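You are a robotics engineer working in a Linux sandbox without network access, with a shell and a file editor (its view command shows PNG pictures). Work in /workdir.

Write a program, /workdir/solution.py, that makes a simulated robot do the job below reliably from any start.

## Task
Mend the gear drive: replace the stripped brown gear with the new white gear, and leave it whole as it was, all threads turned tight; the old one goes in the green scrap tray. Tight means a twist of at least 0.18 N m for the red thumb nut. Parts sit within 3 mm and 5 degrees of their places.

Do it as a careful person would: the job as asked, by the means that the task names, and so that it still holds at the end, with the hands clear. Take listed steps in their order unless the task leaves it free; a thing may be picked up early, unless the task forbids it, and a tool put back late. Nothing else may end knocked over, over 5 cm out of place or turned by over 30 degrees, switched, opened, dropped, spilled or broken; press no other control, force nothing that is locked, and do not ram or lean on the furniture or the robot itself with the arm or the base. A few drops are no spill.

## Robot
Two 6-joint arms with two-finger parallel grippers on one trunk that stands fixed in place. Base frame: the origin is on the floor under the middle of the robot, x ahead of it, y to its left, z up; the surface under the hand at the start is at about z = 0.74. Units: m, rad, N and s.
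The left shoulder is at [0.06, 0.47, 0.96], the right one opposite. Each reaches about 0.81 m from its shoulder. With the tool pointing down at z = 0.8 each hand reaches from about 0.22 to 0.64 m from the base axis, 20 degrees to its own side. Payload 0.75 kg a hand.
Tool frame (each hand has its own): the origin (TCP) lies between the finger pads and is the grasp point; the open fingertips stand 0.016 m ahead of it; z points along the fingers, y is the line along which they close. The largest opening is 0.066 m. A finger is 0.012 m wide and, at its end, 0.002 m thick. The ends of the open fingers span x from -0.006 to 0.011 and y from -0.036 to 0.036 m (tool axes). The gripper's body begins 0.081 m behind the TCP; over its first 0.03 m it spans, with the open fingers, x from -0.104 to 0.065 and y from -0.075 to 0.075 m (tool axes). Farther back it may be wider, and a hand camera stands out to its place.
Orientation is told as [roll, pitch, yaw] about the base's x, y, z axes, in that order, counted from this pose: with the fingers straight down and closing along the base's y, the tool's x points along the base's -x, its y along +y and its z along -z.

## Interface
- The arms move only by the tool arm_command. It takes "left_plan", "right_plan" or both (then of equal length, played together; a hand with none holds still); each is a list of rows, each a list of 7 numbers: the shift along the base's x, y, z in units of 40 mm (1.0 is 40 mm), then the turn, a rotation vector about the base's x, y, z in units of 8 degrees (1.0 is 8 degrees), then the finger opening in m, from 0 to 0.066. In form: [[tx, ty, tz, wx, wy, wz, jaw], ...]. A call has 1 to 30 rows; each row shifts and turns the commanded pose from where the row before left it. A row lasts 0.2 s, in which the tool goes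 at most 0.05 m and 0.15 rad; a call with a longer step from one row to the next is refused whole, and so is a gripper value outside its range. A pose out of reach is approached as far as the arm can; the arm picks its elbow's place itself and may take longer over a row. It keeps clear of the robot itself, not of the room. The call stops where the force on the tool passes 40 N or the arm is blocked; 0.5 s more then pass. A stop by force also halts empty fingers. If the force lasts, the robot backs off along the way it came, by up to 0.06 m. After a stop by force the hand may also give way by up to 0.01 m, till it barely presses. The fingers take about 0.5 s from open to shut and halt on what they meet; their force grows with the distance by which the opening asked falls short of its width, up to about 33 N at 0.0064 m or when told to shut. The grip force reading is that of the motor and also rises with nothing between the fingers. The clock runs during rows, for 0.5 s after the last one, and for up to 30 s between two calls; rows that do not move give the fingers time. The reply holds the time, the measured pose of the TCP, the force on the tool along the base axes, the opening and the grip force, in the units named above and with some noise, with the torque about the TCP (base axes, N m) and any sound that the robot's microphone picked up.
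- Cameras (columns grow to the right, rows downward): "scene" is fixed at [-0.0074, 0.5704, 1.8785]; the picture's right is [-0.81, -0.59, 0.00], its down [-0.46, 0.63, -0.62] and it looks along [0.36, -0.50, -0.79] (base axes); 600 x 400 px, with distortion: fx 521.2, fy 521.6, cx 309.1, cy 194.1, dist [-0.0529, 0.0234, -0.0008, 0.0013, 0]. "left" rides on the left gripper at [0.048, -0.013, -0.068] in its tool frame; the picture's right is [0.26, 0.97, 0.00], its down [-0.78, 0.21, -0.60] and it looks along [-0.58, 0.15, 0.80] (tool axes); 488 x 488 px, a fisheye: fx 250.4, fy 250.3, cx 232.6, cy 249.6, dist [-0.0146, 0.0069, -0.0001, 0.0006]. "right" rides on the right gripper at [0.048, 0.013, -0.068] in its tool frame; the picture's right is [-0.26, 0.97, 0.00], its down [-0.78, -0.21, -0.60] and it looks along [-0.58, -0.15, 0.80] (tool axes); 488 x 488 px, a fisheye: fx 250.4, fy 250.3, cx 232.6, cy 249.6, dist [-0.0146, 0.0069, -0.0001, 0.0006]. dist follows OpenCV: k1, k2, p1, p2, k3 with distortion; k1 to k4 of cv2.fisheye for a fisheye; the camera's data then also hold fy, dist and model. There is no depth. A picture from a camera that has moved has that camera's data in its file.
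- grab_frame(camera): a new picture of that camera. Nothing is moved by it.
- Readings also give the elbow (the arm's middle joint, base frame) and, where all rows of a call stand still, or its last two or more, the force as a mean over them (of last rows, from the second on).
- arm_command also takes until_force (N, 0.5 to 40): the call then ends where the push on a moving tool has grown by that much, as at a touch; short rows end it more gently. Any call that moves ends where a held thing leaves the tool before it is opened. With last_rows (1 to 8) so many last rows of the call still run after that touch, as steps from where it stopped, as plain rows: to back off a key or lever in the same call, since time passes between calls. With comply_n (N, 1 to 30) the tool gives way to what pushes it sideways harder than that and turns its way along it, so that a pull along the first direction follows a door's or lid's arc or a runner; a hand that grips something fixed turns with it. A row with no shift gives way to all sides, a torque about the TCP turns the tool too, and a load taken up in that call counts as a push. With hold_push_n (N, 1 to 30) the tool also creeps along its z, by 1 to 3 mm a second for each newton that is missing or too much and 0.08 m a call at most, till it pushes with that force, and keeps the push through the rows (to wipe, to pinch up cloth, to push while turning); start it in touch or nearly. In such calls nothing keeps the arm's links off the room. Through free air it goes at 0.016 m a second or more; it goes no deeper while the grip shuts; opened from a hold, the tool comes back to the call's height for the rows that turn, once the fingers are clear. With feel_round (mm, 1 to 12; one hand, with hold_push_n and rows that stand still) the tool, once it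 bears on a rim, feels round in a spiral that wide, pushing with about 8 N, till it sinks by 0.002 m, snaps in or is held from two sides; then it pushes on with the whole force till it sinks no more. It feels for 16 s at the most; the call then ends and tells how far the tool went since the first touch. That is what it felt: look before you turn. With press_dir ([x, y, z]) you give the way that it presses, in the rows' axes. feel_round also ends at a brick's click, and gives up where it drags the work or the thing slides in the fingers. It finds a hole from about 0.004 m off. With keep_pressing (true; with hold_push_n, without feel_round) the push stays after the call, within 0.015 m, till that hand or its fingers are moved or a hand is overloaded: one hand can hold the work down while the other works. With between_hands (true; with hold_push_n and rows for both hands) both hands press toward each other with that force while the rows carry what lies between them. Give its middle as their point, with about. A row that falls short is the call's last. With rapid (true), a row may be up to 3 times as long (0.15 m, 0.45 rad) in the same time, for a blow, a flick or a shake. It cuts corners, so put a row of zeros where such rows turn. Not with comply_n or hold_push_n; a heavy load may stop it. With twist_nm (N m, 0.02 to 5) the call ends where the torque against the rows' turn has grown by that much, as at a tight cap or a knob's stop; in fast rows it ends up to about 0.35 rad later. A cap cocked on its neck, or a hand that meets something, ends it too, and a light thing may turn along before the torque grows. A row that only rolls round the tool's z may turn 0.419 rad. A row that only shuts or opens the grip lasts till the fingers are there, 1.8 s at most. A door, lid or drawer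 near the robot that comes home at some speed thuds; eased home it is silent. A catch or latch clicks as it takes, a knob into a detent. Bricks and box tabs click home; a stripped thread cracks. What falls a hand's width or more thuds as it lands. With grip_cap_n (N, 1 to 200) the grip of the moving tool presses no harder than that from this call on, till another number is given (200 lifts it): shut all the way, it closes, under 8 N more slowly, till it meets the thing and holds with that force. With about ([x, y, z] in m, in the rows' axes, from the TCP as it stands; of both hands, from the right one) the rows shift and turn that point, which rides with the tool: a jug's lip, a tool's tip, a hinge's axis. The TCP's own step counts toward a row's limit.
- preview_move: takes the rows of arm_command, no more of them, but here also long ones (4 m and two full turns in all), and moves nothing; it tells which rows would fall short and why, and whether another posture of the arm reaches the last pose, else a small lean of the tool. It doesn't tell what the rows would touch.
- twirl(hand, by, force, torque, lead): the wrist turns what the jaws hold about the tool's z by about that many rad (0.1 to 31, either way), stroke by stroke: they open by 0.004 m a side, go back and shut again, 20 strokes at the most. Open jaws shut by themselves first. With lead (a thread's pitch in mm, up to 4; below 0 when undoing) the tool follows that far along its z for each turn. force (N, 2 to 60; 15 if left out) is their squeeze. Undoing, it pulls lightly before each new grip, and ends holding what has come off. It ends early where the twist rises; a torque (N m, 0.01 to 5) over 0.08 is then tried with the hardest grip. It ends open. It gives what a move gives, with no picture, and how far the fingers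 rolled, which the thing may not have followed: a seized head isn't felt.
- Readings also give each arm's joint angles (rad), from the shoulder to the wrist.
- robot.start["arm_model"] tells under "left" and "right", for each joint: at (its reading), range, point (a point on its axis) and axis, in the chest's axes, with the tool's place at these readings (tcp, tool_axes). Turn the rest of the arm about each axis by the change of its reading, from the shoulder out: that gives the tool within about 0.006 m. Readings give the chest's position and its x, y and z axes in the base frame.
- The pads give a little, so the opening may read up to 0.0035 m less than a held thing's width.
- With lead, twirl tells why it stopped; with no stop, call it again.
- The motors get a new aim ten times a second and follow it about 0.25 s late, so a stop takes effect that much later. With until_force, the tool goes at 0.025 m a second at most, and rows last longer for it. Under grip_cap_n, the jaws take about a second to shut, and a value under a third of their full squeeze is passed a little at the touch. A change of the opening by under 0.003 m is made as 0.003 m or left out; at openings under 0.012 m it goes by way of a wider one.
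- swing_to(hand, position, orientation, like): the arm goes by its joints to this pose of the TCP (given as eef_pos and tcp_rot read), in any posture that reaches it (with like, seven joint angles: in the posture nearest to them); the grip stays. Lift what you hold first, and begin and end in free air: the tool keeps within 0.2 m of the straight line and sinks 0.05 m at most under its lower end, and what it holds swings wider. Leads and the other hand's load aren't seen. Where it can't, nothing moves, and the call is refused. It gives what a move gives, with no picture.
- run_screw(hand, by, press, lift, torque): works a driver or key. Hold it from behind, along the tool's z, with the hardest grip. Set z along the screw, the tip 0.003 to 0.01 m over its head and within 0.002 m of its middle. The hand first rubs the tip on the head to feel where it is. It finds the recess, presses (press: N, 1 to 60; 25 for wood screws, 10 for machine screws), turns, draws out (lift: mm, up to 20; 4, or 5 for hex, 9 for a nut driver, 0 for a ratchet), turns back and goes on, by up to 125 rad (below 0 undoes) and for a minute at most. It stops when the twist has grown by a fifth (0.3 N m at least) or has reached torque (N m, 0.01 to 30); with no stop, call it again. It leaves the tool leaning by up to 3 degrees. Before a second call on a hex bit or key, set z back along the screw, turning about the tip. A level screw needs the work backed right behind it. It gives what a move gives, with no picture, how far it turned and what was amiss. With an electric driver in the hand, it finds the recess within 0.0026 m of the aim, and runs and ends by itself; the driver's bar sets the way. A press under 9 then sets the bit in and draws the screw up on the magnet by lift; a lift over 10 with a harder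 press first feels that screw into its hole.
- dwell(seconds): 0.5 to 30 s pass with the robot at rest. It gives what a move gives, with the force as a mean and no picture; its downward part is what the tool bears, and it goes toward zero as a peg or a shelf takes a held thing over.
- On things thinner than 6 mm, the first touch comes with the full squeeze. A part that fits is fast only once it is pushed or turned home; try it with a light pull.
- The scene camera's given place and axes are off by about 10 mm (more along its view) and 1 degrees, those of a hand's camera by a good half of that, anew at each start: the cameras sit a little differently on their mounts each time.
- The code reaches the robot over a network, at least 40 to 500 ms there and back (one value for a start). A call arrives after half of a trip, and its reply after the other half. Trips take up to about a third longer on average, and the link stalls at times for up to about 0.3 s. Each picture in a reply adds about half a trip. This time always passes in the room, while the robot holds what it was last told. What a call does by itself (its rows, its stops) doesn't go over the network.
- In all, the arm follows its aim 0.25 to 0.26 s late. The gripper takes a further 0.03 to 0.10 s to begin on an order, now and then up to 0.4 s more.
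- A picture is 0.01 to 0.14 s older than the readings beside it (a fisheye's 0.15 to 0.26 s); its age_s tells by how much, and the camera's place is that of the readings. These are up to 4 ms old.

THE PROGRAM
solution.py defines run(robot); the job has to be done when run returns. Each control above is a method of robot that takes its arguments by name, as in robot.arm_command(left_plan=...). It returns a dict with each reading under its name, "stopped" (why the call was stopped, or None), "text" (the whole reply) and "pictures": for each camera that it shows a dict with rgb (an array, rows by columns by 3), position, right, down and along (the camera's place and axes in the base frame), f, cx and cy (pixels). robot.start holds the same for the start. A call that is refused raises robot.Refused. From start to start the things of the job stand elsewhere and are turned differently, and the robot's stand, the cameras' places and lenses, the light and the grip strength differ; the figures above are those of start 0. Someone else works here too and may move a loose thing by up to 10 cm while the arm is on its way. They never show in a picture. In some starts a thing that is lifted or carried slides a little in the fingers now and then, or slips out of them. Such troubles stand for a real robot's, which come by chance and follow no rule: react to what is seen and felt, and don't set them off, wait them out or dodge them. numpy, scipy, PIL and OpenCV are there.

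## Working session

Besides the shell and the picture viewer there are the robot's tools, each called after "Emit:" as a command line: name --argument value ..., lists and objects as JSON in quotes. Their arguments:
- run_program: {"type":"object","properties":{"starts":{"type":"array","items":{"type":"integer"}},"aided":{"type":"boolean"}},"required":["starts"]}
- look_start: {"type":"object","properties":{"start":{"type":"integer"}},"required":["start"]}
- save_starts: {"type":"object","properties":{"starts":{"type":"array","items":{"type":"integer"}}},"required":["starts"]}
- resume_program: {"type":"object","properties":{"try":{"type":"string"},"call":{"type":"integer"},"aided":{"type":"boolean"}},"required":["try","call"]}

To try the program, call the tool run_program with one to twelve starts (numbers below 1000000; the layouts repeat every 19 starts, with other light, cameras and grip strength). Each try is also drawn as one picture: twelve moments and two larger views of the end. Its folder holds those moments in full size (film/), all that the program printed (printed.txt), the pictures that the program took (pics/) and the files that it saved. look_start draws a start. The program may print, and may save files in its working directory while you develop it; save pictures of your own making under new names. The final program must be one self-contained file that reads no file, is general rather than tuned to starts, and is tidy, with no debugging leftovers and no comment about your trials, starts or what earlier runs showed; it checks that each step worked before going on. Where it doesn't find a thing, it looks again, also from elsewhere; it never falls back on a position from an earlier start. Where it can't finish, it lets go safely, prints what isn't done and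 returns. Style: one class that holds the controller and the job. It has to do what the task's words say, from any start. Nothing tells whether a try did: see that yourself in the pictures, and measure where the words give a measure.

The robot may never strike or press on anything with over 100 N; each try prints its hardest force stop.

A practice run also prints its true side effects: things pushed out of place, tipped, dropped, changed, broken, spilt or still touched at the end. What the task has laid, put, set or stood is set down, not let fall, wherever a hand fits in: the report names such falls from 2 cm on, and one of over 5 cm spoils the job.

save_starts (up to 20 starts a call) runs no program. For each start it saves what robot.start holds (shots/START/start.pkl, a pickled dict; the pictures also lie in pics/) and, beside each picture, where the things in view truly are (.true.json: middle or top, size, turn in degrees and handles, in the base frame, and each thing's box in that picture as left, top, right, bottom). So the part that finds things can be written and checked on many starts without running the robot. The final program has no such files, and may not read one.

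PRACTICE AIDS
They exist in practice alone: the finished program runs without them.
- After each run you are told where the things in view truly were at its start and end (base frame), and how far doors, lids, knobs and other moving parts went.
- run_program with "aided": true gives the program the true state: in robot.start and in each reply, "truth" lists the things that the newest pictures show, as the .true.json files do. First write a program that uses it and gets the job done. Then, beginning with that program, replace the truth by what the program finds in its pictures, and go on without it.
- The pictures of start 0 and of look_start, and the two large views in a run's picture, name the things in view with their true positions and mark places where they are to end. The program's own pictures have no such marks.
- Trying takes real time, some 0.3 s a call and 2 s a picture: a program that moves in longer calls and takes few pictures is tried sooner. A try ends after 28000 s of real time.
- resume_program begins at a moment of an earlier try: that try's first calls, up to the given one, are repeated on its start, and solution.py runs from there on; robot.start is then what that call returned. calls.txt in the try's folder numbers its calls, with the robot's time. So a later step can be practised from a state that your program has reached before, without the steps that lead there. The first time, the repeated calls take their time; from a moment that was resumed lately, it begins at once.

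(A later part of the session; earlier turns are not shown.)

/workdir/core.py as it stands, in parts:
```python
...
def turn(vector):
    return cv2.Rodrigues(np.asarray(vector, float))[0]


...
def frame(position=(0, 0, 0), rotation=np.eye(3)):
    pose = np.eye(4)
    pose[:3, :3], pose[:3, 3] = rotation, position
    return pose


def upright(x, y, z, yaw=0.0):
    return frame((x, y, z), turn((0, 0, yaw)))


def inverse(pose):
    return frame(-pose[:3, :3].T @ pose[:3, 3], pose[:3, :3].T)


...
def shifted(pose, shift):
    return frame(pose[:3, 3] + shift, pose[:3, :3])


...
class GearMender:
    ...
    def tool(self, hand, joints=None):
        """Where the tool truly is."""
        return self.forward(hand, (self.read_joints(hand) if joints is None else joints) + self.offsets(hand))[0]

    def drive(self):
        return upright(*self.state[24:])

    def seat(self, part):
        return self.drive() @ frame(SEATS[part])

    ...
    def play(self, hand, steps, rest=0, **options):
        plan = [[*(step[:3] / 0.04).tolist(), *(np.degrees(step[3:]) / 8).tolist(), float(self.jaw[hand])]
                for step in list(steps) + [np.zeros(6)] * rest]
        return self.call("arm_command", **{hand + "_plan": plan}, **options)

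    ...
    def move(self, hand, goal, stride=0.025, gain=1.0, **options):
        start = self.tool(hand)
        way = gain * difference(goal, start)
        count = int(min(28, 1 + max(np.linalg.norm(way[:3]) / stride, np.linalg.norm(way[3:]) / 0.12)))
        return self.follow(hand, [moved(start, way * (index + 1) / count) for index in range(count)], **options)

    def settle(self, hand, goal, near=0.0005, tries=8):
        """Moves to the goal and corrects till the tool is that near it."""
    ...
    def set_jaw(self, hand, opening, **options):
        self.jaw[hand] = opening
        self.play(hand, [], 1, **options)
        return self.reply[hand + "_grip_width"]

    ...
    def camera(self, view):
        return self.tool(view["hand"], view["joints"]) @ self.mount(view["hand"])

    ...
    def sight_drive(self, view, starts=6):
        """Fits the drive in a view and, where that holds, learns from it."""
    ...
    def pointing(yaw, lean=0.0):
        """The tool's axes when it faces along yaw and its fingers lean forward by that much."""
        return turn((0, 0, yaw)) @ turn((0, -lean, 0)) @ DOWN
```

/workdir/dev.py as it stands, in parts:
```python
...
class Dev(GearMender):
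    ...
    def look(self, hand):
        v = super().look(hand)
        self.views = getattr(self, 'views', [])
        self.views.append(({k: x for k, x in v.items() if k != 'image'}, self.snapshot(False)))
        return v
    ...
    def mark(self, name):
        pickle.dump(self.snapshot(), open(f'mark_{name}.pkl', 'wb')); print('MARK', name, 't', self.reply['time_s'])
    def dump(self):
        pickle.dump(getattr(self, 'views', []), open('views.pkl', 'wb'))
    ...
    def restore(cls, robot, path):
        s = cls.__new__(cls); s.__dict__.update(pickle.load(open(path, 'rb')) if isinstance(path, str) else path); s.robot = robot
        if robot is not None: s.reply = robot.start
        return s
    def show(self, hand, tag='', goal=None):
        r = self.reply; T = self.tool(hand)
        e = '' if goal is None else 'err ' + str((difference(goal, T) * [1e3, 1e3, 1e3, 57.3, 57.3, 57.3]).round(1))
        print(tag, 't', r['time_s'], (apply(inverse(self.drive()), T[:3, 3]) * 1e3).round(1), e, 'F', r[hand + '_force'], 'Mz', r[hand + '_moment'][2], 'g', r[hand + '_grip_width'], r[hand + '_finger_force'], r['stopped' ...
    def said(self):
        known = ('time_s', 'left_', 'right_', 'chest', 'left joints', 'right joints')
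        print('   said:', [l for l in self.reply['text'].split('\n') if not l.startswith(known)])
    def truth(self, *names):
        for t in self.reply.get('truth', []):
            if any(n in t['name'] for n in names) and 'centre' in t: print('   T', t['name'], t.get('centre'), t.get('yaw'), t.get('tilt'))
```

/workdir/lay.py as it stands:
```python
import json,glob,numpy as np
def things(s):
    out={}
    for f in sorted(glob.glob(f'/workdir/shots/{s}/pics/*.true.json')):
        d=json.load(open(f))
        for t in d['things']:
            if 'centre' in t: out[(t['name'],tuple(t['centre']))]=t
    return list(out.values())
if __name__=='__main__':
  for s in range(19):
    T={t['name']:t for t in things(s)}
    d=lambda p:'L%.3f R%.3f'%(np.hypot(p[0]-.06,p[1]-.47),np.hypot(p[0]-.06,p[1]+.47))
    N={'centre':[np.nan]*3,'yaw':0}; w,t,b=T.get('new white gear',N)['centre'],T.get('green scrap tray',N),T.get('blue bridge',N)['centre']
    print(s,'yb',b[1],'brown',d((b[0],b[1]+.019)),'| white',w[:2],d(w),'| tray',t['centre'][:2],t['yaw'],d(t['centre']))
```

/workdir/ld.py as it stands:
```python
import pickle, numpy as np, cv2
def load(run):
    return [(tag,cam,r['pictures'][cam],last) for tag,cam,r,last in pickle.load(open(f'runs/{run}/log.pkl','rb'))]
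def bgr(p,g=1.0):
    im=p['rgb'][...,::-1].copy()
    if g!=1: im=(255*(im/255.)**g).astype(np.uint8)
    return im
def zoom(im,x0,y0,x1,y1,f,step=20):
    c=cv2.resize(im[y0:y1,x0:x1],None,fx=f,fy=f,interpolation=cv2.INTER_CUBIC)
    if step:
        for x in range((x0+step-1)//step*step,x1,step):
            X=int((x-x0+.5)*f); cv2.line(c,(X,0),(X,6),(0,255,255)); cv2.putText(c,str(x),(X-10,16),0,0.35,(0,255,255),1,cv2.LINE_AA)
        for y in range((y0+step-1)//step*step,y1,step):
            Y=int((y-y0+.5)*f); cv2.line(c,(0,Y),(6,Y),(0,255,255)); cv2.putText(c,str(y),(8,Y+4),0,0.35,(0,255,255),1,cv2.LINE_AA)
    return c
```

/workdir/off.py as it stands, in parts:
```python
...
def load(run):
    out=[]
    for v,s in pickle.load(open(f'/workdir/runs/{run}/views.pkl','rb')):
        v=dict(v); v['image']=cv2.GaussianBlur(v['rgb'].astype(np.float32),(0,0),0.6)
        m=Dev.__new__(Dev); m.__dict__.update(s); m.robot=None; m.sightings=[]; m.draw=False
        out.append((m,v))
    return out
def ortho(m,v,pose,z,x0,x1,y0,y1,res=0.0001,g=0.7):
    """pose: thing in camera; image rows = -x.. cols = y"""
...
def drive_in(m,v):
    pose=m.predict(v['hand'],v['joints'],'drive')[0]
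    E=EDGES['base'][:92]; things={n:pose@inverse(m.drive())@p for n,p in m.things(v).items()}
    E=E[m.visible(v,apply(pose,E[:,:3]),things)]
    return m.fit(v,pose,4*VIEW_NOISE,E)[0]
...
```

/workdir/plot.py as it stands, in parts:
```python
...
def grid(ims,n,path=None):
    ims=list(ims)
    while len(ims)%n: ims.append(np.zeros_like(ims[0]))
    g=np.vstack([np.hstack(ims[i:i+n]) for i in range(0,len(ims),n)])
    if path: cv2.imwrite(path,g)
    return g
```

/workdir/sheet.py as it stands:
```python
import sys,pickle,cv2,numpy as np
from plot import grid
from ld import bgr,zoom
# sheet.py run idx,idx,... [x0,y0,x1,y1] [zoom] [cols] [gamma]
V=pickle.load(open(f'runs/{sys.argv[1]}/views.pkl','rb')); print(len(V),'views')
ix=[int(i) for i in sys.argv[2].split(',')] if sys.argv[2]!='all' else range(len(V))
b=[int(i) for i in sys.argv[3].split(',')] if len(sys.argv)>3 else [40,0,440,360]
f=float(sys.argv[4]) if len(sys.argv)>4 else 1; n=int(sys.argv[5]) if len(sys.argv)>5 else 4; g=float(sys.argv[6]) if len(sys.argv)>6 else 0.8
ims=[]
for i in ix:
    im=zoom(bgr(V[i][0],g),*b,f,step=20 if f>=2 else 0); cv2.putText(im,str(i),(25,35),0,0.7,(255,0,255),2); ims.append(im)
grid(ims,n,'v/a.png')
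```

Emit:
resume_program --try "009_start4" --call 170 --aided true

```text
start 4: the program ran to its end; ended at 398 s after 93 calls; force stops 10, the hardest at 60 N; side effects: none; picture: runs/010_start4/film.png
truly, at the start (base frame, m): new white gear middle [0.293, -0.083, 0.756], turned -46.0 degrees; black output gear middle [0.424, -0.109, 0.787], turned -90.0 degrees; blue bridge middle [0.424, -0.09, 0.791], turned -90.0 degrees; red thumb nut middle [0.424, -0.109, 0.821], turned -90.0 degrees; stripped brown gear middle [0.424, -0.071, 0.786], turned -90.0 degrees; scrap tray top [0.603, -0.028, 0.744], turned -112.0 degrees; base servo middle [0.469, -0.35, 0.763], turned -90.0 degrees; red magnet coil middle [0.469, -0.245, 0.766], turned 90.0 degrees; shoulder servo middle [0.569, -0.3, 0.766], turned -90.0 degrees; brass thumb nut middle [0.449, -0.455, 0.748], turned 90.0 degrees; grey turntable middle [0.569, -0.385, 0.75], turned -90.0 degrees; brass thumb nut middle [0.449, -0.52, 0.748], turned 90.0 degrees; dark grey sock middle [0.502, 0.205, 0.744], its own corners (two of the hem, then the upper outer ends) [[0.363, 0.25, 0.745], [0.491, 0.14, 0.745], [0.654, 0.204, 0.746], [0.63, 0.256, 0.747]], the middle of its top edge [0.474, 0.212, 0.741], 100% lying open; green scrap tray middle [0.603, -0.028, 0.752], turned -112.0 degrees; dark grey sock middle [0.502, 0.315, 0.744], its own corners (two of the hem, then the upper outer ends) [[0.363, 0.36, 0.745], [0.491, 0.25, 0.745], [0.654, 0.314, 0.746], [0.63, 0.366, 0.747]], the middle of its top edge [0.474, 0.322, 0.741], 100% lying open; yellow link middle [0.449, -0.666, 0.758], turned -90.0 degrees
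truly, at the end (base frame, m): new white gear middle [0.293, -0.083, 0.756], turned -46.0 degrees; black output gear middle [0.298, -0.139, 0.76], turned -128.0 degrees; blue bridge middle [0.34, -0.105, 0.755], turned -91.0 degrees; red thumb nut middle [0.362, -0.269, 0.748], turned -71.0 degrees; stripped brown gear middle [0.424, -0.071, 0.786], turned -90.0 degrees; scrap tray top [0.603, -0.028, 0.744], turned -112.0 degrees; red magnet coil middle [0.469, -0.245, 0.766], turned 90.0 degrees; green scrap tray middle [0.603, -0.028, 0.752], turned -112.0 degrees; base servo middle [0.469, -0.35, 0.763], turned -90.0 degrees; dark grey sock middle [0.502, 0.315, 0.744], its own corners (two of the hem, then the upper outer ends) [[0.363, 0.36, 0.745], [0.491, 0.25, 0.745], [0.654, 0.314, 0.746], [0.63, 0.366, 0.747]], the middle of its top edge [0.474, 0.322, 0.741], 100% lying open; purple screen cloth middle [0.461, 0.526, 0.74], its own corners [[0.338, 0.652, 0.741], [0.334, 0.413, 0.742], [0.575, 0.406, 0.741], [0.58, 0.644, 0.741]], 100% lying open; dark grey sock middle [0.502, 0.205, 0.744], its own corners (two of the hem, then the upper outer ends) [[0.363, 0.25, 0.745], [0.491, 0.14, 0.745], [0.654, 0.204, 0.746], [0.63, 0.256, 0.747]], the middle of its top edge [0.474, 0.212, 0.741], 100% lying open; shoulder servo middle [0.569, -0.3, 0.766], turned -90.0 degrees; grey turntable middle [0.569, -0.385, 0.75], turned -90.0 degrees
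s was asked; the commanded pose now lies on the row's line, as far along as the tool got
open t 329.3 [-117.8  -50.3   25.6] err [ -2.6  -5.2 -14.7  -1.    0.7   0.1] F [-1.8, -2.3, 0.7] Mz -0.06 g 0.0452 0.1 
   T black output gear [0.298, -0.139, 0.76] -128.0 23
  fit 15 drive n=87 share=0.85 [2.2 1.8 1.8 0.2 0.  0.1]
brown t 350.7 [-24.1 -23.3  65. ] err [ 24.8  46.1 -34.9   3.3  -7.6   9.5] F [1.5, 0.6, 6.5] Mz -0.01 g 0.0393 0.0 stopped in row 3 (right hand): the force on the tool passed its limit at 53 N (the readings are from after the stop); the commanded pose is now the measured one
shut t 351.6 [-21.4 -21.8  63.5] err [ 22.2  44.6 -33.4   2.5  -7.    9.7] F [6.3, 5.4, 0.3] Mz -0.09 g 0.0 26.3 
lift t 355.6 [-12.2  32.   45.6] err [ 12.9  -9.2 -15.4  -3.   -3.8   2.3] F [-6.7, -9.6, 1.6] Mz -0.1 g 0.0 25.7 
   T stripped brown gear [0.424, -0.071, 0.786] -90.0 0
lift t 357.8 [-11.7  34.6  60.5] err [ 12.4 -11.8 -30.3  -2.7  -3.8   1.2] F [-0.3, -1.2, -5.0] Mz -0.14 g 0.0 25.8 
   T stripped brown gear [0.424, -0.071, 0.786] -90.0 0
lift t 360.1 [-11.7  36.7  78.5] err [ 12.4 -13.9 -48.3  -3.8  -3.4   1.3] F [2.2, 2.5, -4.3] Mz -0.01 g 0.0 26.1 
   T stripped brown gear [0.424, -0.071, 0.786] -90.0 0
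lift t 362.4 [-11.   36.9  95.4] err [ 11.8 -14.2 -65.3  -3.9  -3.3   1.1] F [-0.4, 0.6, -5.6] Mz -0.03 g 0.0 25.8 
   T stripped brown gear [0.424, -0.071, 0.786] -90.0 0
MARK brownup t 362.4
tray t 365.3 [134.8  38.3  77. ] err [ 26.6  10.  -62.7  -1.4  -0.9  -2.5] F [-11.2, -8.4, 1.6] Mz 0.1 g 0.0 25.3 
over t 376.2 [154.4  56.3  22.4] err [ 7.  -8.  -8.1 -1.6 -1.3 -2.5] F [-2.5, -2.6, -1.6] Mz 0.1 g 0.0 25.5 
down t 377.7 [154.   57.6  22. ] err [ 7.4 -9.3 -7.8 -2.2 -1.5 -2.3] F [-1.0, -0.6, -0.2] Mz -0.04 g 0.0 26.1 stopped in row 2 (right hand): the force on the tool changed by as much as was asked; the commanded pose now lies on the row's line, as far along as the tool got
open t 378.6 [152.9  57.1  21.3] err [ 8.5 -8.8 -7.1 -1.9 -1.7 -2.4] F [-2.0, -1.6, -0.5] Mz -0.1 g 0.0399 0.0 
   T stripped brown gear [0.424, -0.071, 0.786] -90.0 0
   T green scrap tray [0.603, -0.028, 0.752] -112.0 0
  fit 16 drive n=63 share=0.78 [ 0.2 -0.9 -0.6 -0.2  0.3 -0. ]
  fit 17 drive n=68 share=0.85 [-1.7 -0.4  0.   0.2  0.2  0. ]
  fit 18 drive n=92 share=0.96 [-0.2 -0.7 -0.5 -0.2  0.1 -0. ]
   T new white gear [0.293, -0.083, 0.756] -46.0 0
   T new white gear [0.293, -0.083, 0.756] -46.0 0
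   T new white gear [0.293, -0.083, 0.756] -46.0 0
MARK empty t 397.6
```

```bash
cd /workdir && head -22 runs/010_start4/printed.txt | cut -c1-200; python sheet.py 010_start4 0,1,2,3,4,5,6,7,8,9,10,11 20,0,440,380 0.8 4
```

```text
  fit 14 drive n=85 share=0.97 [ 0.1  0.  -0.4 -0.1  0.2 -0.1]
black t 303.8 [ -0.  -15.7  41.1] err [ 0.1  0.5 -0.2  0.1 -0.1  0.2] F [-1.8, -0.9, -1.9] Mz 0.12 g 0.0399 0.1 
shut t 304.8 [ -0.1 -15.6  41.2] err [ 0.2  0.4 -0.3  0.1 -0.1  0.4] F [-1.9, -3.1, 0.4] Mz 0.05 g 0.0197 32.7 
lift t 306.6 [ -0.3 -15.6  56.9] err [  0.3   0.4 -16.   -0.1  -0.1   0.4] F [2.4, 3.0, -4.3] Mz -0.06 g 0.0197 32.6 
   T black output gear [0.424, -0.109, 0.803] -90.0 1
lift t 308.5 [ -0.3 -16.   73.5] err [  0.3   0.8 -32.6   0.1  -0.1   0.1] F [0.2, 0.9, -5.5] Mz -0.14 g 0.0197 32.7 
   T black output gear [0.424, -0.109, 0.82] -90.0 1
lift t 310.3 [ -0.2 -16.2  89.8] err [  0.3   1.  -48.9   0.    0.   -0.2] F [0.4, 1.2, -5.6] Mz -0.07 g 0.0197 32.6 
   T black output gear [0.424, -0.109, 0.836] -90.0 1
lift t 312.2 [  0.9 -15.3 106.5] err [ -0.9   0.  -65.6   0.    0.1  -0.2] F [0.1, 0.1, -5.7] Mz -0.07 g 0.0197 32.5 
   T black output gear [0.425, -0.108, 0.853] -90.0 1
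over t 326.7 [-117.7  -50.4   25.1] err [ -2.7  -5.1 -14.2  -1.1   0.8  -0.1] F [-0.1, 4.0, 29.5] Mz 0.19 g 0.0202 32.3 
down t 327.9 [-117.6  -50.5   25.5] err [ -2.8  -5.  -14.6  -1.    0.7  -0. ] F [-2.4, -2.4, 3.1] Mz -0.08 g 0.0202 32.7 stopped in row 3 (right hand): the force on the tool changed by as much as was 
open t 329.3 [-117.8  -50.3   25.6] err [ -2.6  -5.2 -14.7  -1.    0.7   0.1] F [-1.8, -2.3, 0.7] Mz -0.06 g 0.0452 0.1 
   T black output gear [0.298, -0.139, 0.76] -128.0 23
  fit 15 drive n=87 share=0.85 [2.2 1.8 1.8 0.2 0.  0.1]
brown t 350.7 [-24.1 -23.3  65. ] err [ 24.8  46.1 -34.9   3.3  -7.6   9.5] F [1.5, 0.6, 6.5] Mz -0.01 g 0.0393 0.0 stopped in row 3 (right hand): the force on the tool passed its limit at 53 N (the r
shut t 351.6 [-21.4 -21.8  63.5] err [ 22.2  44.6 -33.4   2.5  -7.    9.7] F [6.3, 5.4, 0.3] Mz -0.09 g 0.0 26.3 
lift t 355.6 [-12.2  32.   45.6] err [ 12.9  -9.2 -15.4  -3.   -3.8   2.3] F [-6.7, -9.6, 1.6] Mz -0.1 g 0.0 25.7 
   T stripped brown gear [0.424, -0.071, 0.786] -90.0 0
lift t 357.8 [-11.7  34.6  60.5] err [ 12.4 -11.8 -30.3  -2.7  -3.8   1.2] F [-0.3, -1.2, -5.0] Mz -0.14 g 0.0 25.8 
   T stripped brown gear [0.424, -0.071, 0.786] -90.0 0
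26 views
```

View /workdir/v/a.png

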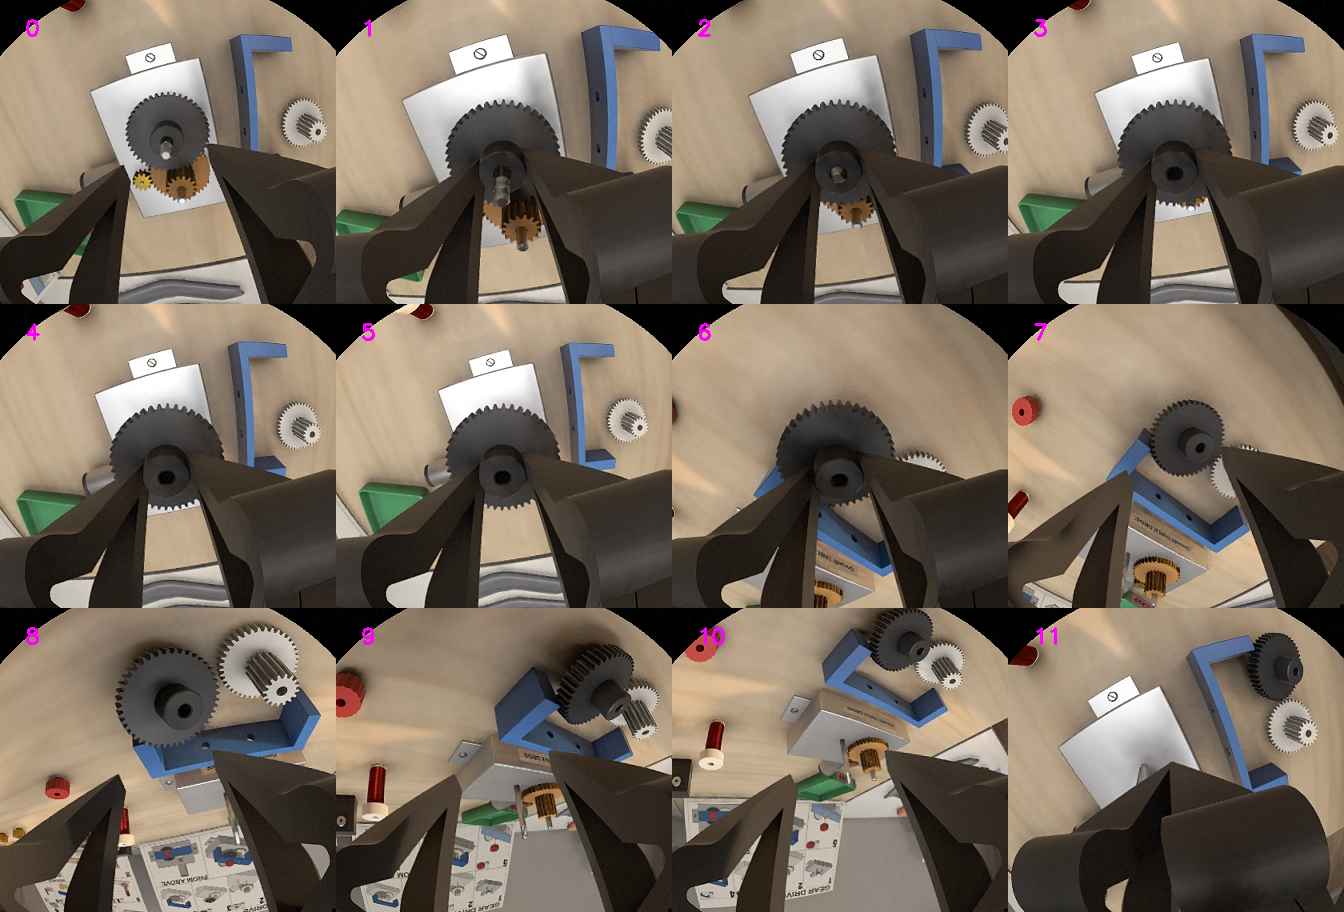

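View /workdir/runs/010_start4/film.png

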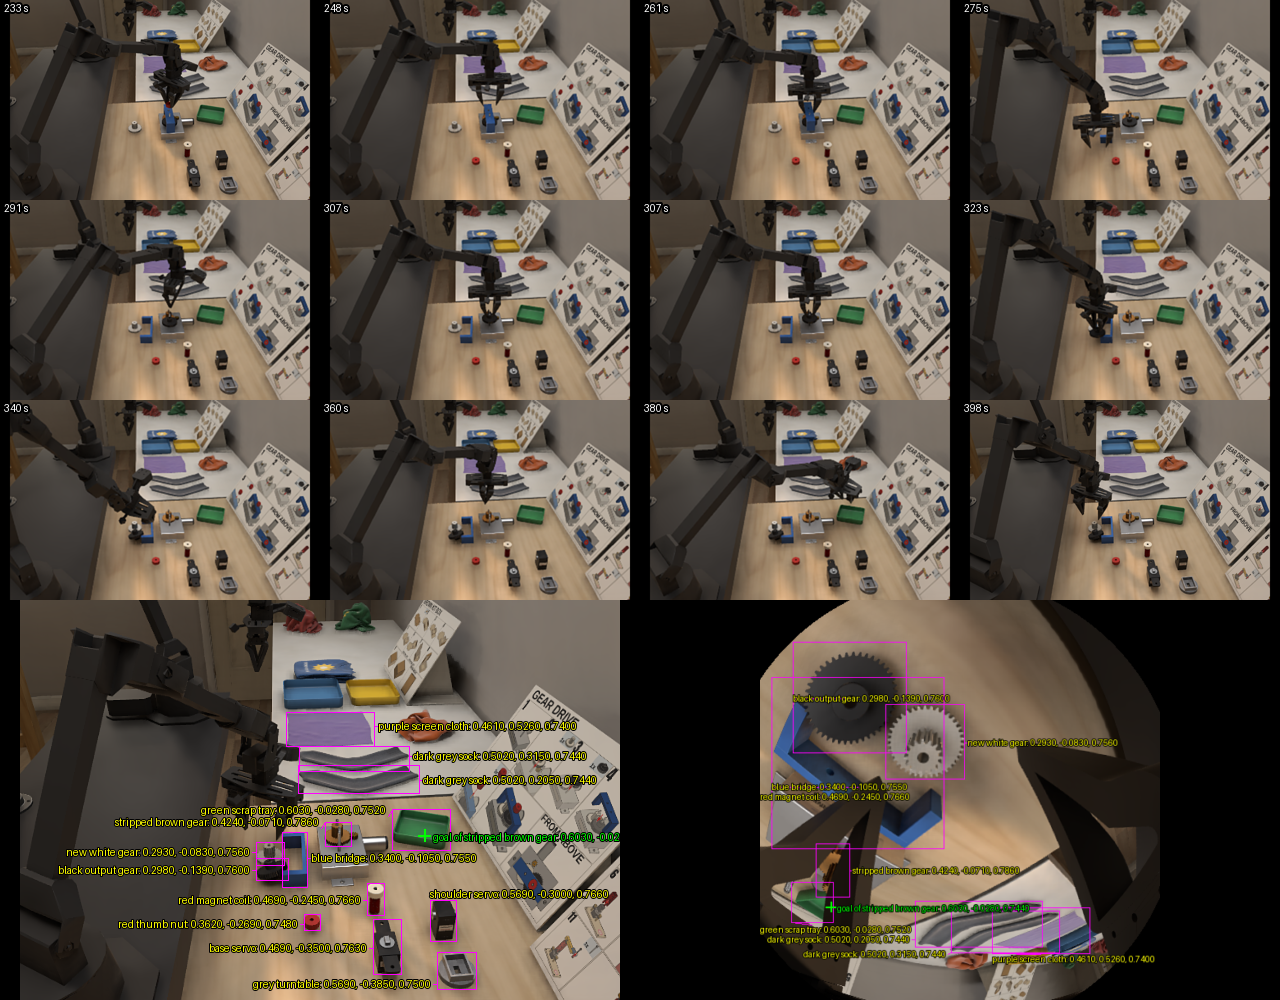

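```bash
cd /workdir && sed -n '135,175p' runs/009_start4/calls.txt | cut -c1-150; echo; head -8 runs/010_start4/calls.txt | cut -c1-150;  sed -n '135,175p' runs/010_start4/calls.txt | cut -c1-150; ls runs/010_start4/pics | head -30
```

```text
135 248.1 s grab_frame
136 249.6 s arm_command
137 250.7 s arm_command
138 251.9 s arm_command
139 253.0 s arm_command
140 254.3 s arm_command
141 255.4 s arm_command
142 256.6 s arm_command
143 257.8 s arm_command
144 258.9 s arm_command
145 259.9 s arm_command
146 259.9 s grab_frame
147 261.5 s arm_command
148 263.3 s arm_command
149 264.9 s arm_command
150 264.9 s grab_frame
151 266.5 s arm_command
152 268.4 s arm_command
153 270.0 s arm_command
154 271.2 s arm_command
155 272.4 s arm_command
156 272.4 s grab_frame
157 273.9 s arm_command
158 274.9 s arm_command
159 276.3 s arm_command
160 276.3 s grab_frame
161 277.5 s arm_command
162 278.3 s arm_command
163 282.1 s arm_command
164 282.1 s grab_frame
165 285.3 s arm_command
166 285.4 s grab_frame
167 288.0 s arm_command
168 288.1 s grab_frame
169 290.9 s arm_command
170 290.9 s grab_frame

1 2.3 s swing_to
2 4.7 s arm_command
3 4.7 s grab_frame
4 7.4 s arm_command
5 7.5 s grab_frame
6 10.7 s arm_command
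7 10.8 s grab_frame
8 13.8 s arm_command
135 247.7 s grab_frame
136 249.2 s arm_command
137 250.4 s arm_command
138 251.5 s arm_command
139 252.7 s arm_command
140 253.9 s arm_command
141 255.1 s arm_command
142 256.2 s arm_command
143 257.4 s arm_command
144 258.6 s arm_command
145 259.5 s arm_command
146 259.6 s grab_frame
147 261.2 s arm_command
148 262.9 s arm_command
149 264.5 s arm_command
150 264.5 s grab_frame
151 266.1 s arm_command
152 268.1 s arm_command
153 269.6 s arm_command
154 270.8 s arm_command
155 272.0 s arm_command
156 272.0 s grab_frame
157 274.0 s arm_command
158 275.1 s arm_command
159 276.5 s arm_command
160 276.5 s grab_frame
161 277.7 s arm_command
162 278.5 s arm_command
163 282.3 s arm_command
164 282.3 s grab_frame
165 285.6 s arm_command
166 285.6 s grab_frame
167 288.2 s arm_command
168 288.3 s grab_frame
169 291.1 s arm_command
170 291.1 s grab_frame
171 292.1 s arm_command
172 296.5 s arm_command
173 296.6 s grab_frame
174 298.0 s arm_command
175 299.2 s arm_command
207_right.json
207_right.png
210_right.json
210_right.png
218_right.json
218_right.png
221_right.json
221_right.png
223_right.json
223_right.png
225_right.json
225_right.png
227_right.json
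227_right.png
240_right.json
240_right.png
244_right.json
244_right.png
246_right.json
246_right.png
248_right.json
248_right.png
251_right.json
251_right.png
264_right.json
264_right.png
266_right.json
266_right.png
268_right.json
268_right.png
```

```bash
cd /workdir
cat > t3.py <<'E'
from off import *
V=load('010_start4')
ims=[]
for i,b in ((4,[140,100,340,300]),(8,[140,20,340,220]),(9,[240,30,440,230]),(8,[240,0,440,200]),(23,[120,0,320,200]),(24,[120,0,320,200]),(25,[150,60,350,260]),(19,[100,0,300,200]),(20,[100,0,300,200])):
    ims.append(zoom(bgr(V[i][1],0.6),*b,2.3))
grid(ims,3,'v/a.png')
E
python t3.py
```

```text
(no output)
```

View /workdir/v/a.png

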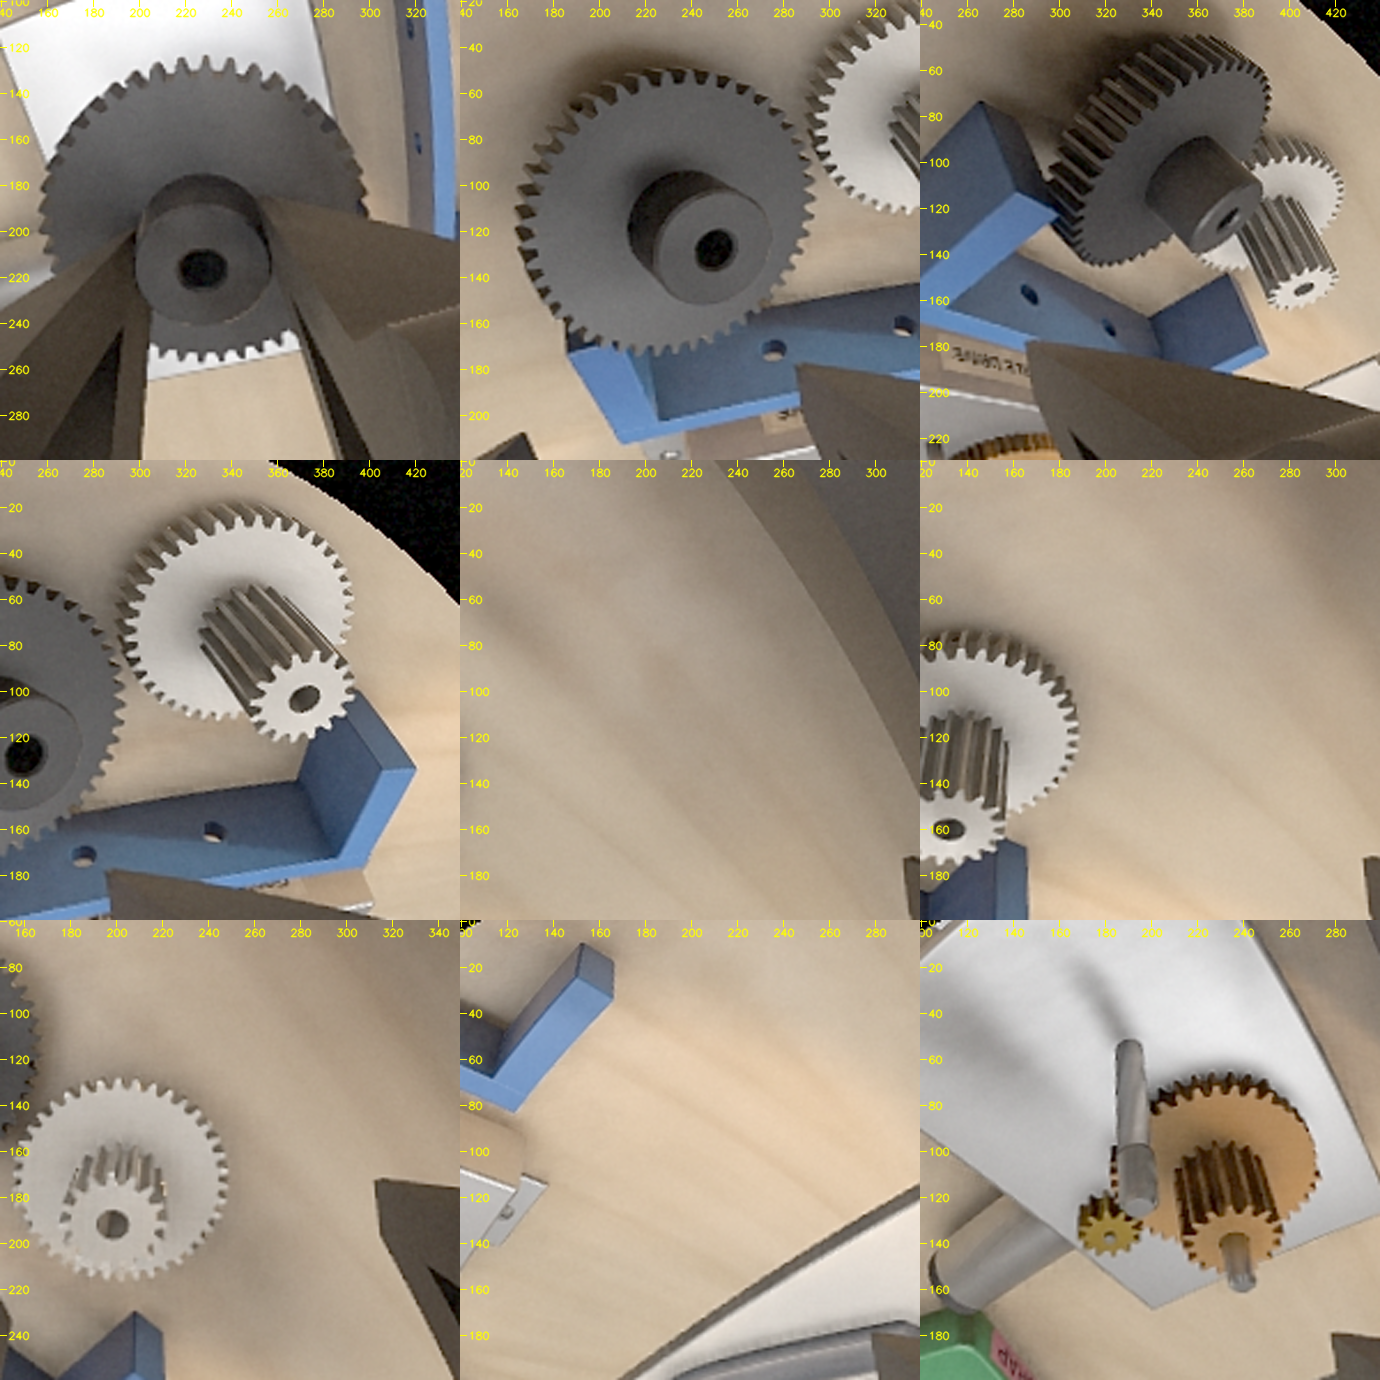

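```bash
cd /workdir && cat > t4.py <<'E'
from off import *
V=load('010_start4'); W=load('009_start4')
ims=[]
m,v=V[25]; P=inverse(m.camera(v))@upright(0.293,-0.083,m.state[26]-0.03)
ims.append(ortho(m,v,P,0.007,-0.034,0.034,-0.034,0.034)); 
m,v=V[8]; P=inverse(m.camera(v))@upright(0.293,-0.083,m.state[26]-0.03)
ims.append(ortho(m,v,P,0.033,-0.017,0.017,-0.017,0.017,0.00005)); 
m,v=W[9]; P=drive_in(m,v)@frame((0,-0.01875,0))
ims.append(ortho(m,v,P,0.022,-0.034,0.034,-0.034,0.034)); 
m,v=W[10]; P=drive_in(m,v)@frame((0.01,0.01875,0))
ims.append(ortho(m,v,P,0.007,-0.034,0.034,-0.034,0.034)); 
grid([i[:680,:680] for i in ims],2,'v/a.png')
E
python t4.py
```

```text
(no output)
```

View /workdir/v/a.png

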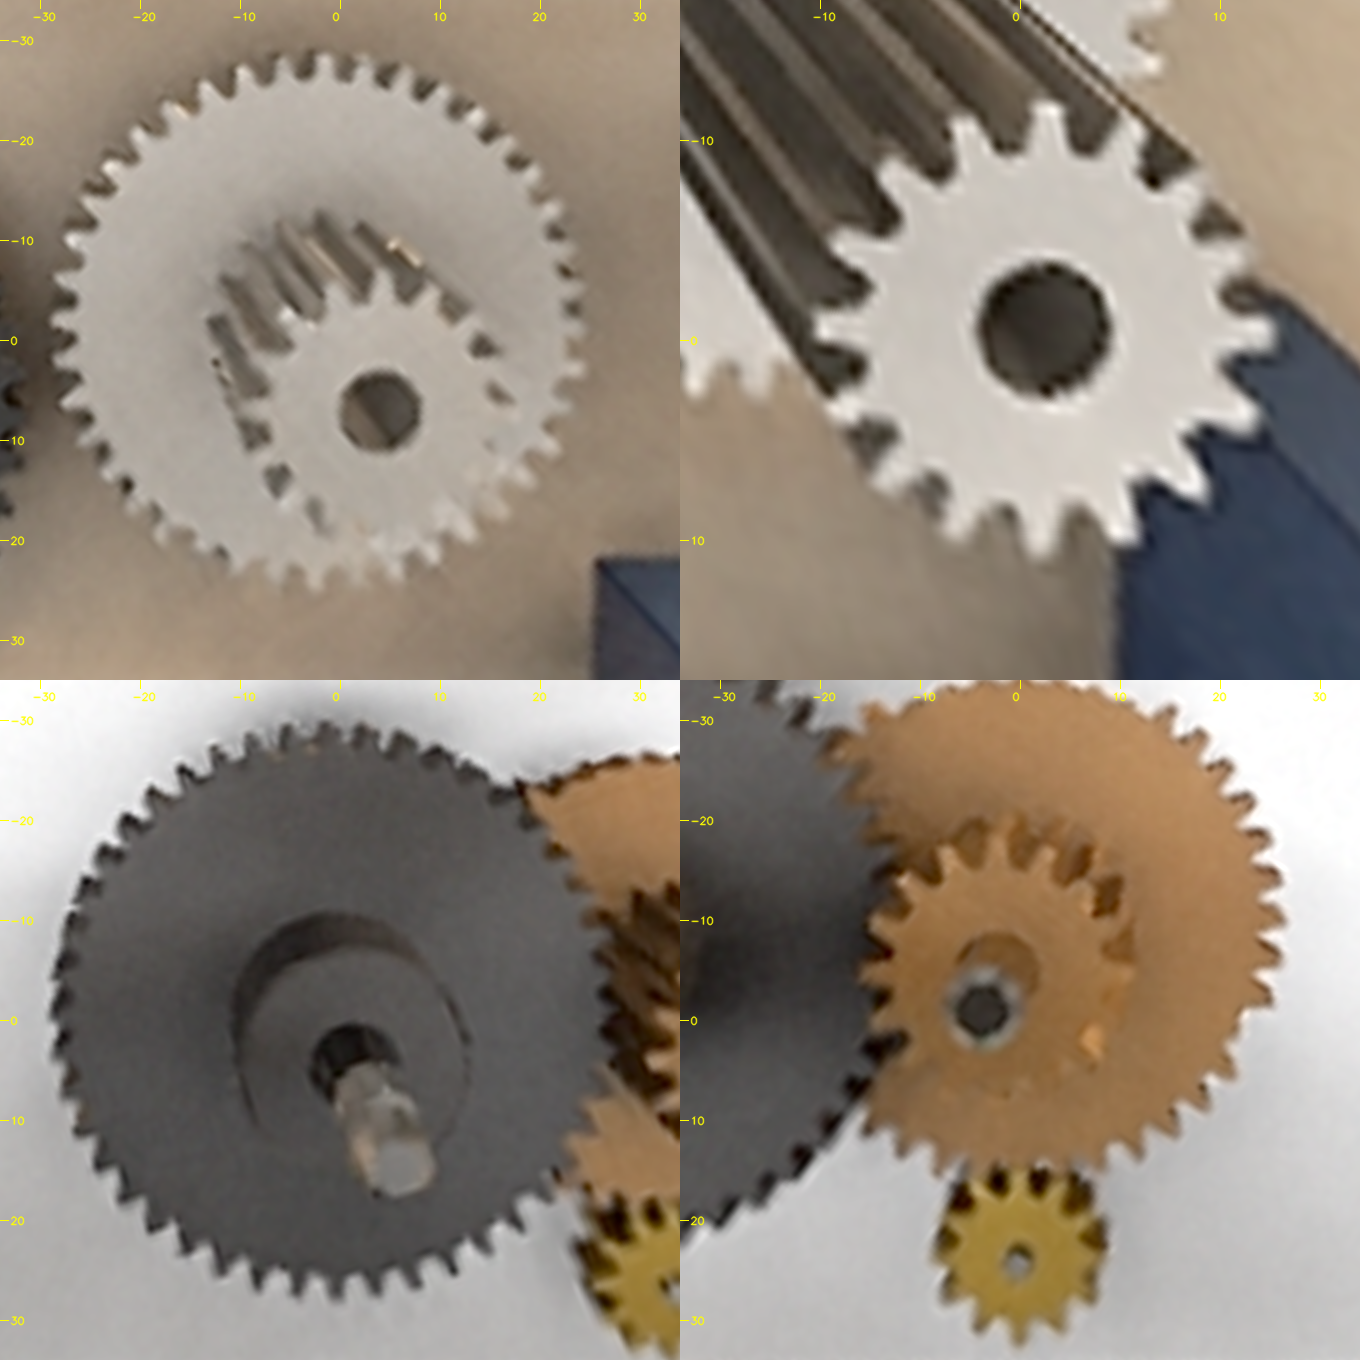

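```bash
cd /workdir
cat >> dev.py <<'E'
    def call(self, control, **arguments):
        r = super().call(control, **arguments)
        if r.get('stopped') and 'as much as was asked' not in r['stopped']: print('  STOP t', r['time_s'], r['stopped'][:150])
        return r
E
cat > exp9.py <<'E'
def run(robot):
    m = Dev.restore(robot, '/workdir/runs/009_start4/mark_open.pkl')
    try: job(m, robot)
    finally: m.dump()
def setdown(m,h,goal,jaw):
    m.move(h,shifted(goal,(0,0,0.012)),stride=0.03); m.settle(h,shifted(goal,(0,0,0.008)),near=0.001,tries=3); m.show(h,'over',goal); m.look(h)
    m.move(h,shifted(goal,(0,0,-0.008)),stride=0.004,until_force=6); m.show(h,'down',goal)
    m.set_jaw(h,jaw); m.show(h,'open',goal)
    m.move(h,shifted(goal,(0,0,0.05))); m.look(h)
def job(m, robot):
    h='right'; tz=m.drive()[2,3]-0.03
    m.set_jaw(h,0.04)
    grip=frame((0,0,0.041),m.pointing(np.pi/2))@frame((-0.0035,0,0))
    g=m.seat('black')@grip
    m.move(h,shifted(g,(0,0,0.04)),stride=0.04); m.sight_drive(m.look(h))
    m.move(h,g); m.settle(h,g); m.show(h,'black',g); m.set_jaw(h,0); m.show(h,'shut',g); m.look(h)
    g=m.tool(h); foot=inverse(g)@m.seat('black')
    m.move(h,shifted(g,(0,0,0.062)),stride=0.005); m.seated.remove('black')
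    for dx,dy,tilt in ((0,0,0),(1.2,0,0),(0,1.2,0),(-2,0,0),(0,-2,0),(3,0,0),(0,0,3),(0,0,-6)):
        T=shifted(m.seat('black'),(dx*1e-3,dy*1e-3,0.0))
        at=lambda z: shifted(T,(0,0,z))@frame(rotation=turn((np.radians(tilt),0,0)))@inverse(foot)
        ok=m.settle(h,at(0.060),near=0.0004,tries=5); m.show(h,f'try {dx} {dy} {tilt} {ok}',at(0.06)); m.truth('black')
        m.move(h,at(0.035),stride=0.003,until_force=14); m.show(h,'  in',at(0.035))
        if m.reply['stopped'] and m.tool(h)[2,3]>at(0.05)[2,3]:
            m.play(h,[],3,hold_push_n=8,feel_round=4); m.said(); m.show(h,'  felt',at(0.035))
        m.look(h); m.truth('black')
        m.move(h,shifted(m.tool(h),(0,0,at(0.062)[2,3]-m.tool(h)[2,3])),stride=0.005)
    m.move(h,shifted(g,(-0.05,-0.09,0.064)),stride=0.04)
    goal=upright(0.29,-0.23,tz)@upright(0,0,0,-0.6)@grip
    m.move(h,shifted(goal,(0,0,0.07)),stride=0.04)
    setdown(m,h,goal,0.045); m.truth('black'); m.loose['black']=upright(0.29,-0.23,tz)
    m.mark('blackoff')
E
cat core.py dev.py exp9.py > solution.py
```

```text
(no output)
```

Emit:
resume_program --try "009_start4" --call 170 --aided true

```text
start 4: the program ran to its end; ended at 397 s after 77 calls; force stops 0; side effects: none; picture: runs/011_start4/film.png
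truly, at the start (base frame, m): new white gear middle [0.293, -0.083, 0.756], turned -46.0 degrees; black output gear middle [0.424, -0.109, 0.787], turned -90.0 degrees; blue bridge middle [0.424, -0.09, 0.791], turned -90.0 degrees; red thumb nut middle [0.424, -0.109, 0.821], turned -90.0 degrees; stripped brown gear middle [0.424, -0.071, 0.786], turned -90.0 degrees; scrap tray top [0.603, -0.028, 0.744], turned -112.0 degrees; base servo middle [0.469, -0.35, 0.763], turned -90.0 degrees; red magnet coil middle [0.469, -0.245, 0.766], turned 90.0 degrees; shoulder servo middle [0.569, -0.3, 0.766], turned -90.0 degrees; brass thumb nut middle [0.449, -0.455, 0.748], turned 90.0 degrees; grey turntable middle [0.569, -0.385, 0.75], turned -90.0 degrees; brass thumb nut middle [0.449, -0.52, 0.748], turned 90.0 degrees; dark grey sock middle [0.502, 0.205, 0.744], its own corners (two of the hem, then the upper outer ends) [[0.363, 0.25, 0.745], [0.491, 0.14, 0.745], [0.654, 0.204, 0.746], [0.63, 0.256, 0.747]], the middle of its top edge [0.474, 0.212, 0.741], 100% lying open; green scrap tray middle [0.603, -0.028, 0.752], turned -112.0 degrees; dark grey sock middle [0.502, 0.315, 0.744], its own corners (two of the hem, then the upper outer ends) [[0.363, 0.36, 0.745], [0.491, 0.25, 0.745], [0.654, 0.314, 0.746], [0.63, 0.366, 0.747]], the middle of its top edge [0.474, 0.322, 0.741], 100% lying open; yellow link middle [0.449, -0.666, 0.758], turned -90.0 degrees
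truly, at the end (base frame, m): new white gear middle [0.293, -0.083, 0.756], turned -46.0 degrees; black output gear middle [0.292, -0.23, 0.757], turned -125.0 degrees; blue bridge middle [0.339, -0.103, 0.755], turned -94.0 degrees; red thumb nut middle [0.362, -0.269, 0.748], turned -71.0 degrees; stripped brown gear middle [0.424, -0.071, 0.786], turned -90.0 degrees; scrap tray top [0.603, -0.028, 0.744], turned -112.0 degrees; red magnet coil middle [0.469, -0.245, 0.766], turned 90.0 degrees; base servo middle [0.469, -0.35, 0.763], turned -90.0 degrees; brass thumb nut middle [0.449, -0.455, 0.748], turned 90.0 degrees; shoulder servo middle [0.569, -0.3, 0.766], turned -90.0 degrees; grey turntable middle [0.569, -0.385, 0.75], turned -90.0 degrees; dark grey sock middle [0.502, 0.315, 0.744], its own corners (two of the hem, then the upper outer ends) [[0.363, 0.36, 0.745], [0.491, 0.25, 0.745], [0.654, 0.314, 0.746], [0.63, 0.366, 0.747]], the middle of its top edge [0.474, 0.322, 0.741], 100% lying open; purple screen cloth middle [0.461, 0.526, 0.74], its own corners [[0.338, 0.652, 0.741], [0.334, 0.413, 0.742], [0.575, 0.406, 0.741], [0.58, 0.644, 0.741]], 100% lying open; green scrap tray middle [0.603, -0.028, 0.752], turned -112.0 degrees; dark grey sock middle [0.502, 0.205, 0.744], its own corners (two of the hem, then the upper outer ends) [[0.363, 0.25, 0.745], [0.491, 0.14, 0.745], [0.654, 0.204, 0.746], [0.63, 0.256, 0.747]], the middle of its top edge [0.474, 0.212, 0.741], 100% lying open
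   T black output gear [0.424, -0.109, 0.822] -90.0 1
try -2 0 0 False t 340.5 [ -2.2 -15.2 100.2] err [0.  0.6 1.3 0.2 0.1 0. ] F [4.7, 4.4, 1.1] Mz 0.17 g 0.0197 33.1 
   T black output gear [0.422, -0.109, 0.846] -90.0 0
  in t 343.2 [ -0.8 -14.7  77.9] err [-1.3  0.  -1.4 -0.1  0.   0.2] F [2.2, 1.6, 2.7] Mz -0.05 g 0.0197 32.9 
   T black output gear [0.424, -0.109, 0.824] -90.0 0
try 0 -2 0 False t 351.3 [  0.  -17.9 100.4] err [-0.2  1.3  1.1  0.2 -0.2  0.2] F [2.1, 1.4, 0.0] Mz 0.09 g 0.0197 33.1 
   T black output gear [0.424, -0.112, 0.847] -90.0 0
  in t 354.0 [ -0.8 -15.1  78.7] err [ 0.6 -1.6 -2.2 -0.   0.1 -0.1] F [3.4, 1.7, 3.9] Mz 0.1 g 0.0197 33.3 
   T black output gear [0.424, -0.109, 0.825] -90.0 0
try 3 0 0 False t 361.8 [  2.  -15.8 101.9] err [ 0.8  1.2 -0.4  0.2 -0.3  0.1] F [-10.6, -9.3, -1.2] Mz -0.07 g 0.0197 32.7 
   T black output gear [0.426, -0.11, 0.848] -90.0 1
  in t 364.1 [  0.1 -14.6  83.5] err [ 2.8 -0.1 -7.   0.3 -0.6  0. ] F [3.7, 2.7, -5.5] Mz -0.05 g 0.0197 33.1 stopped in row 8 (right hand): the force on the tool changed by as much as was asked; the commanded pose now lies on the row's line, as far along as the tool got
   T black output gear [0.424, -0.109, 0.83] -90.0 2
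try 0 0 3 False t 372.0 [  0.6 -17.1 101.8] err [-0.7  0.3 -0.1  0.1  0.2  0.2] F [-5.3, -5.8, 0.6] Mz 0.11 g 0.0197 33.6 
   T black output gear [0.425, -0.11, 0.848] -91.0 2
  in t 374.9 [  0.1 -16.1  76.5] err [-0.3 -0.8  0.2 -0.1 -0.1  0. ] F [0.0, -0.4, 1.6] Mz -0.02 g 0.0197 32.5 
   T black output gear [0.424, -0.109, 0.823] -90.0 2
try 0 0 -6 True t 378.5 [  0.1 -10.3 101.2] err [-0.2 -0.  -0.4  0.1 -0.3 -0.1] F [-8.7, -10.7, -0.6] Mz 0.08 g 0.0197 32.8 
   T black output gear [0.424, -0.107, 0.848] -90.0 8
  in t 381.4 [ -0.  -10.4  81.7] err [-0.1  0.  -5.8  0.2  0.3 -0.2] F [0.3, -1.3, 10.7] Mz 0.05 g 0.0197 33.3 
   T black output gear [0.424, -0.107, 0.829] -90.0 8
over t 392.2 [-129.6 -134.7   19.9] err [-0.8 -0.8 -9.  -0.1  0.2  0.1] F [-3.9, -3.6, 2.7] Mz -0.03 g 0.0197 32.8 
down t 393.8 [-130.  -135.1   12.1] err [-0.4 -0.3 -1.2 -0.1  0.1  0.1] F [0.2, 0.1, 1.3] Mz -0.06 g 0.0197 32.5 stopped in row 4 (right hand): the force on the tool changed by as much as was asked; the commanded pose now lies on the row's line, as far along as the tool got
open t 395.2 [-130.5 -135.9   12.3] err [ 0.1  0.4 -1.4  0.  -0.   0.1] F [-0.5, -1.7, 0.5] Mz 0.0 g 0.0449 0.0 
   T black output gear [0.292, -0.23, 0.757] -125.0 0
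MARK blackoff t 396.5
```

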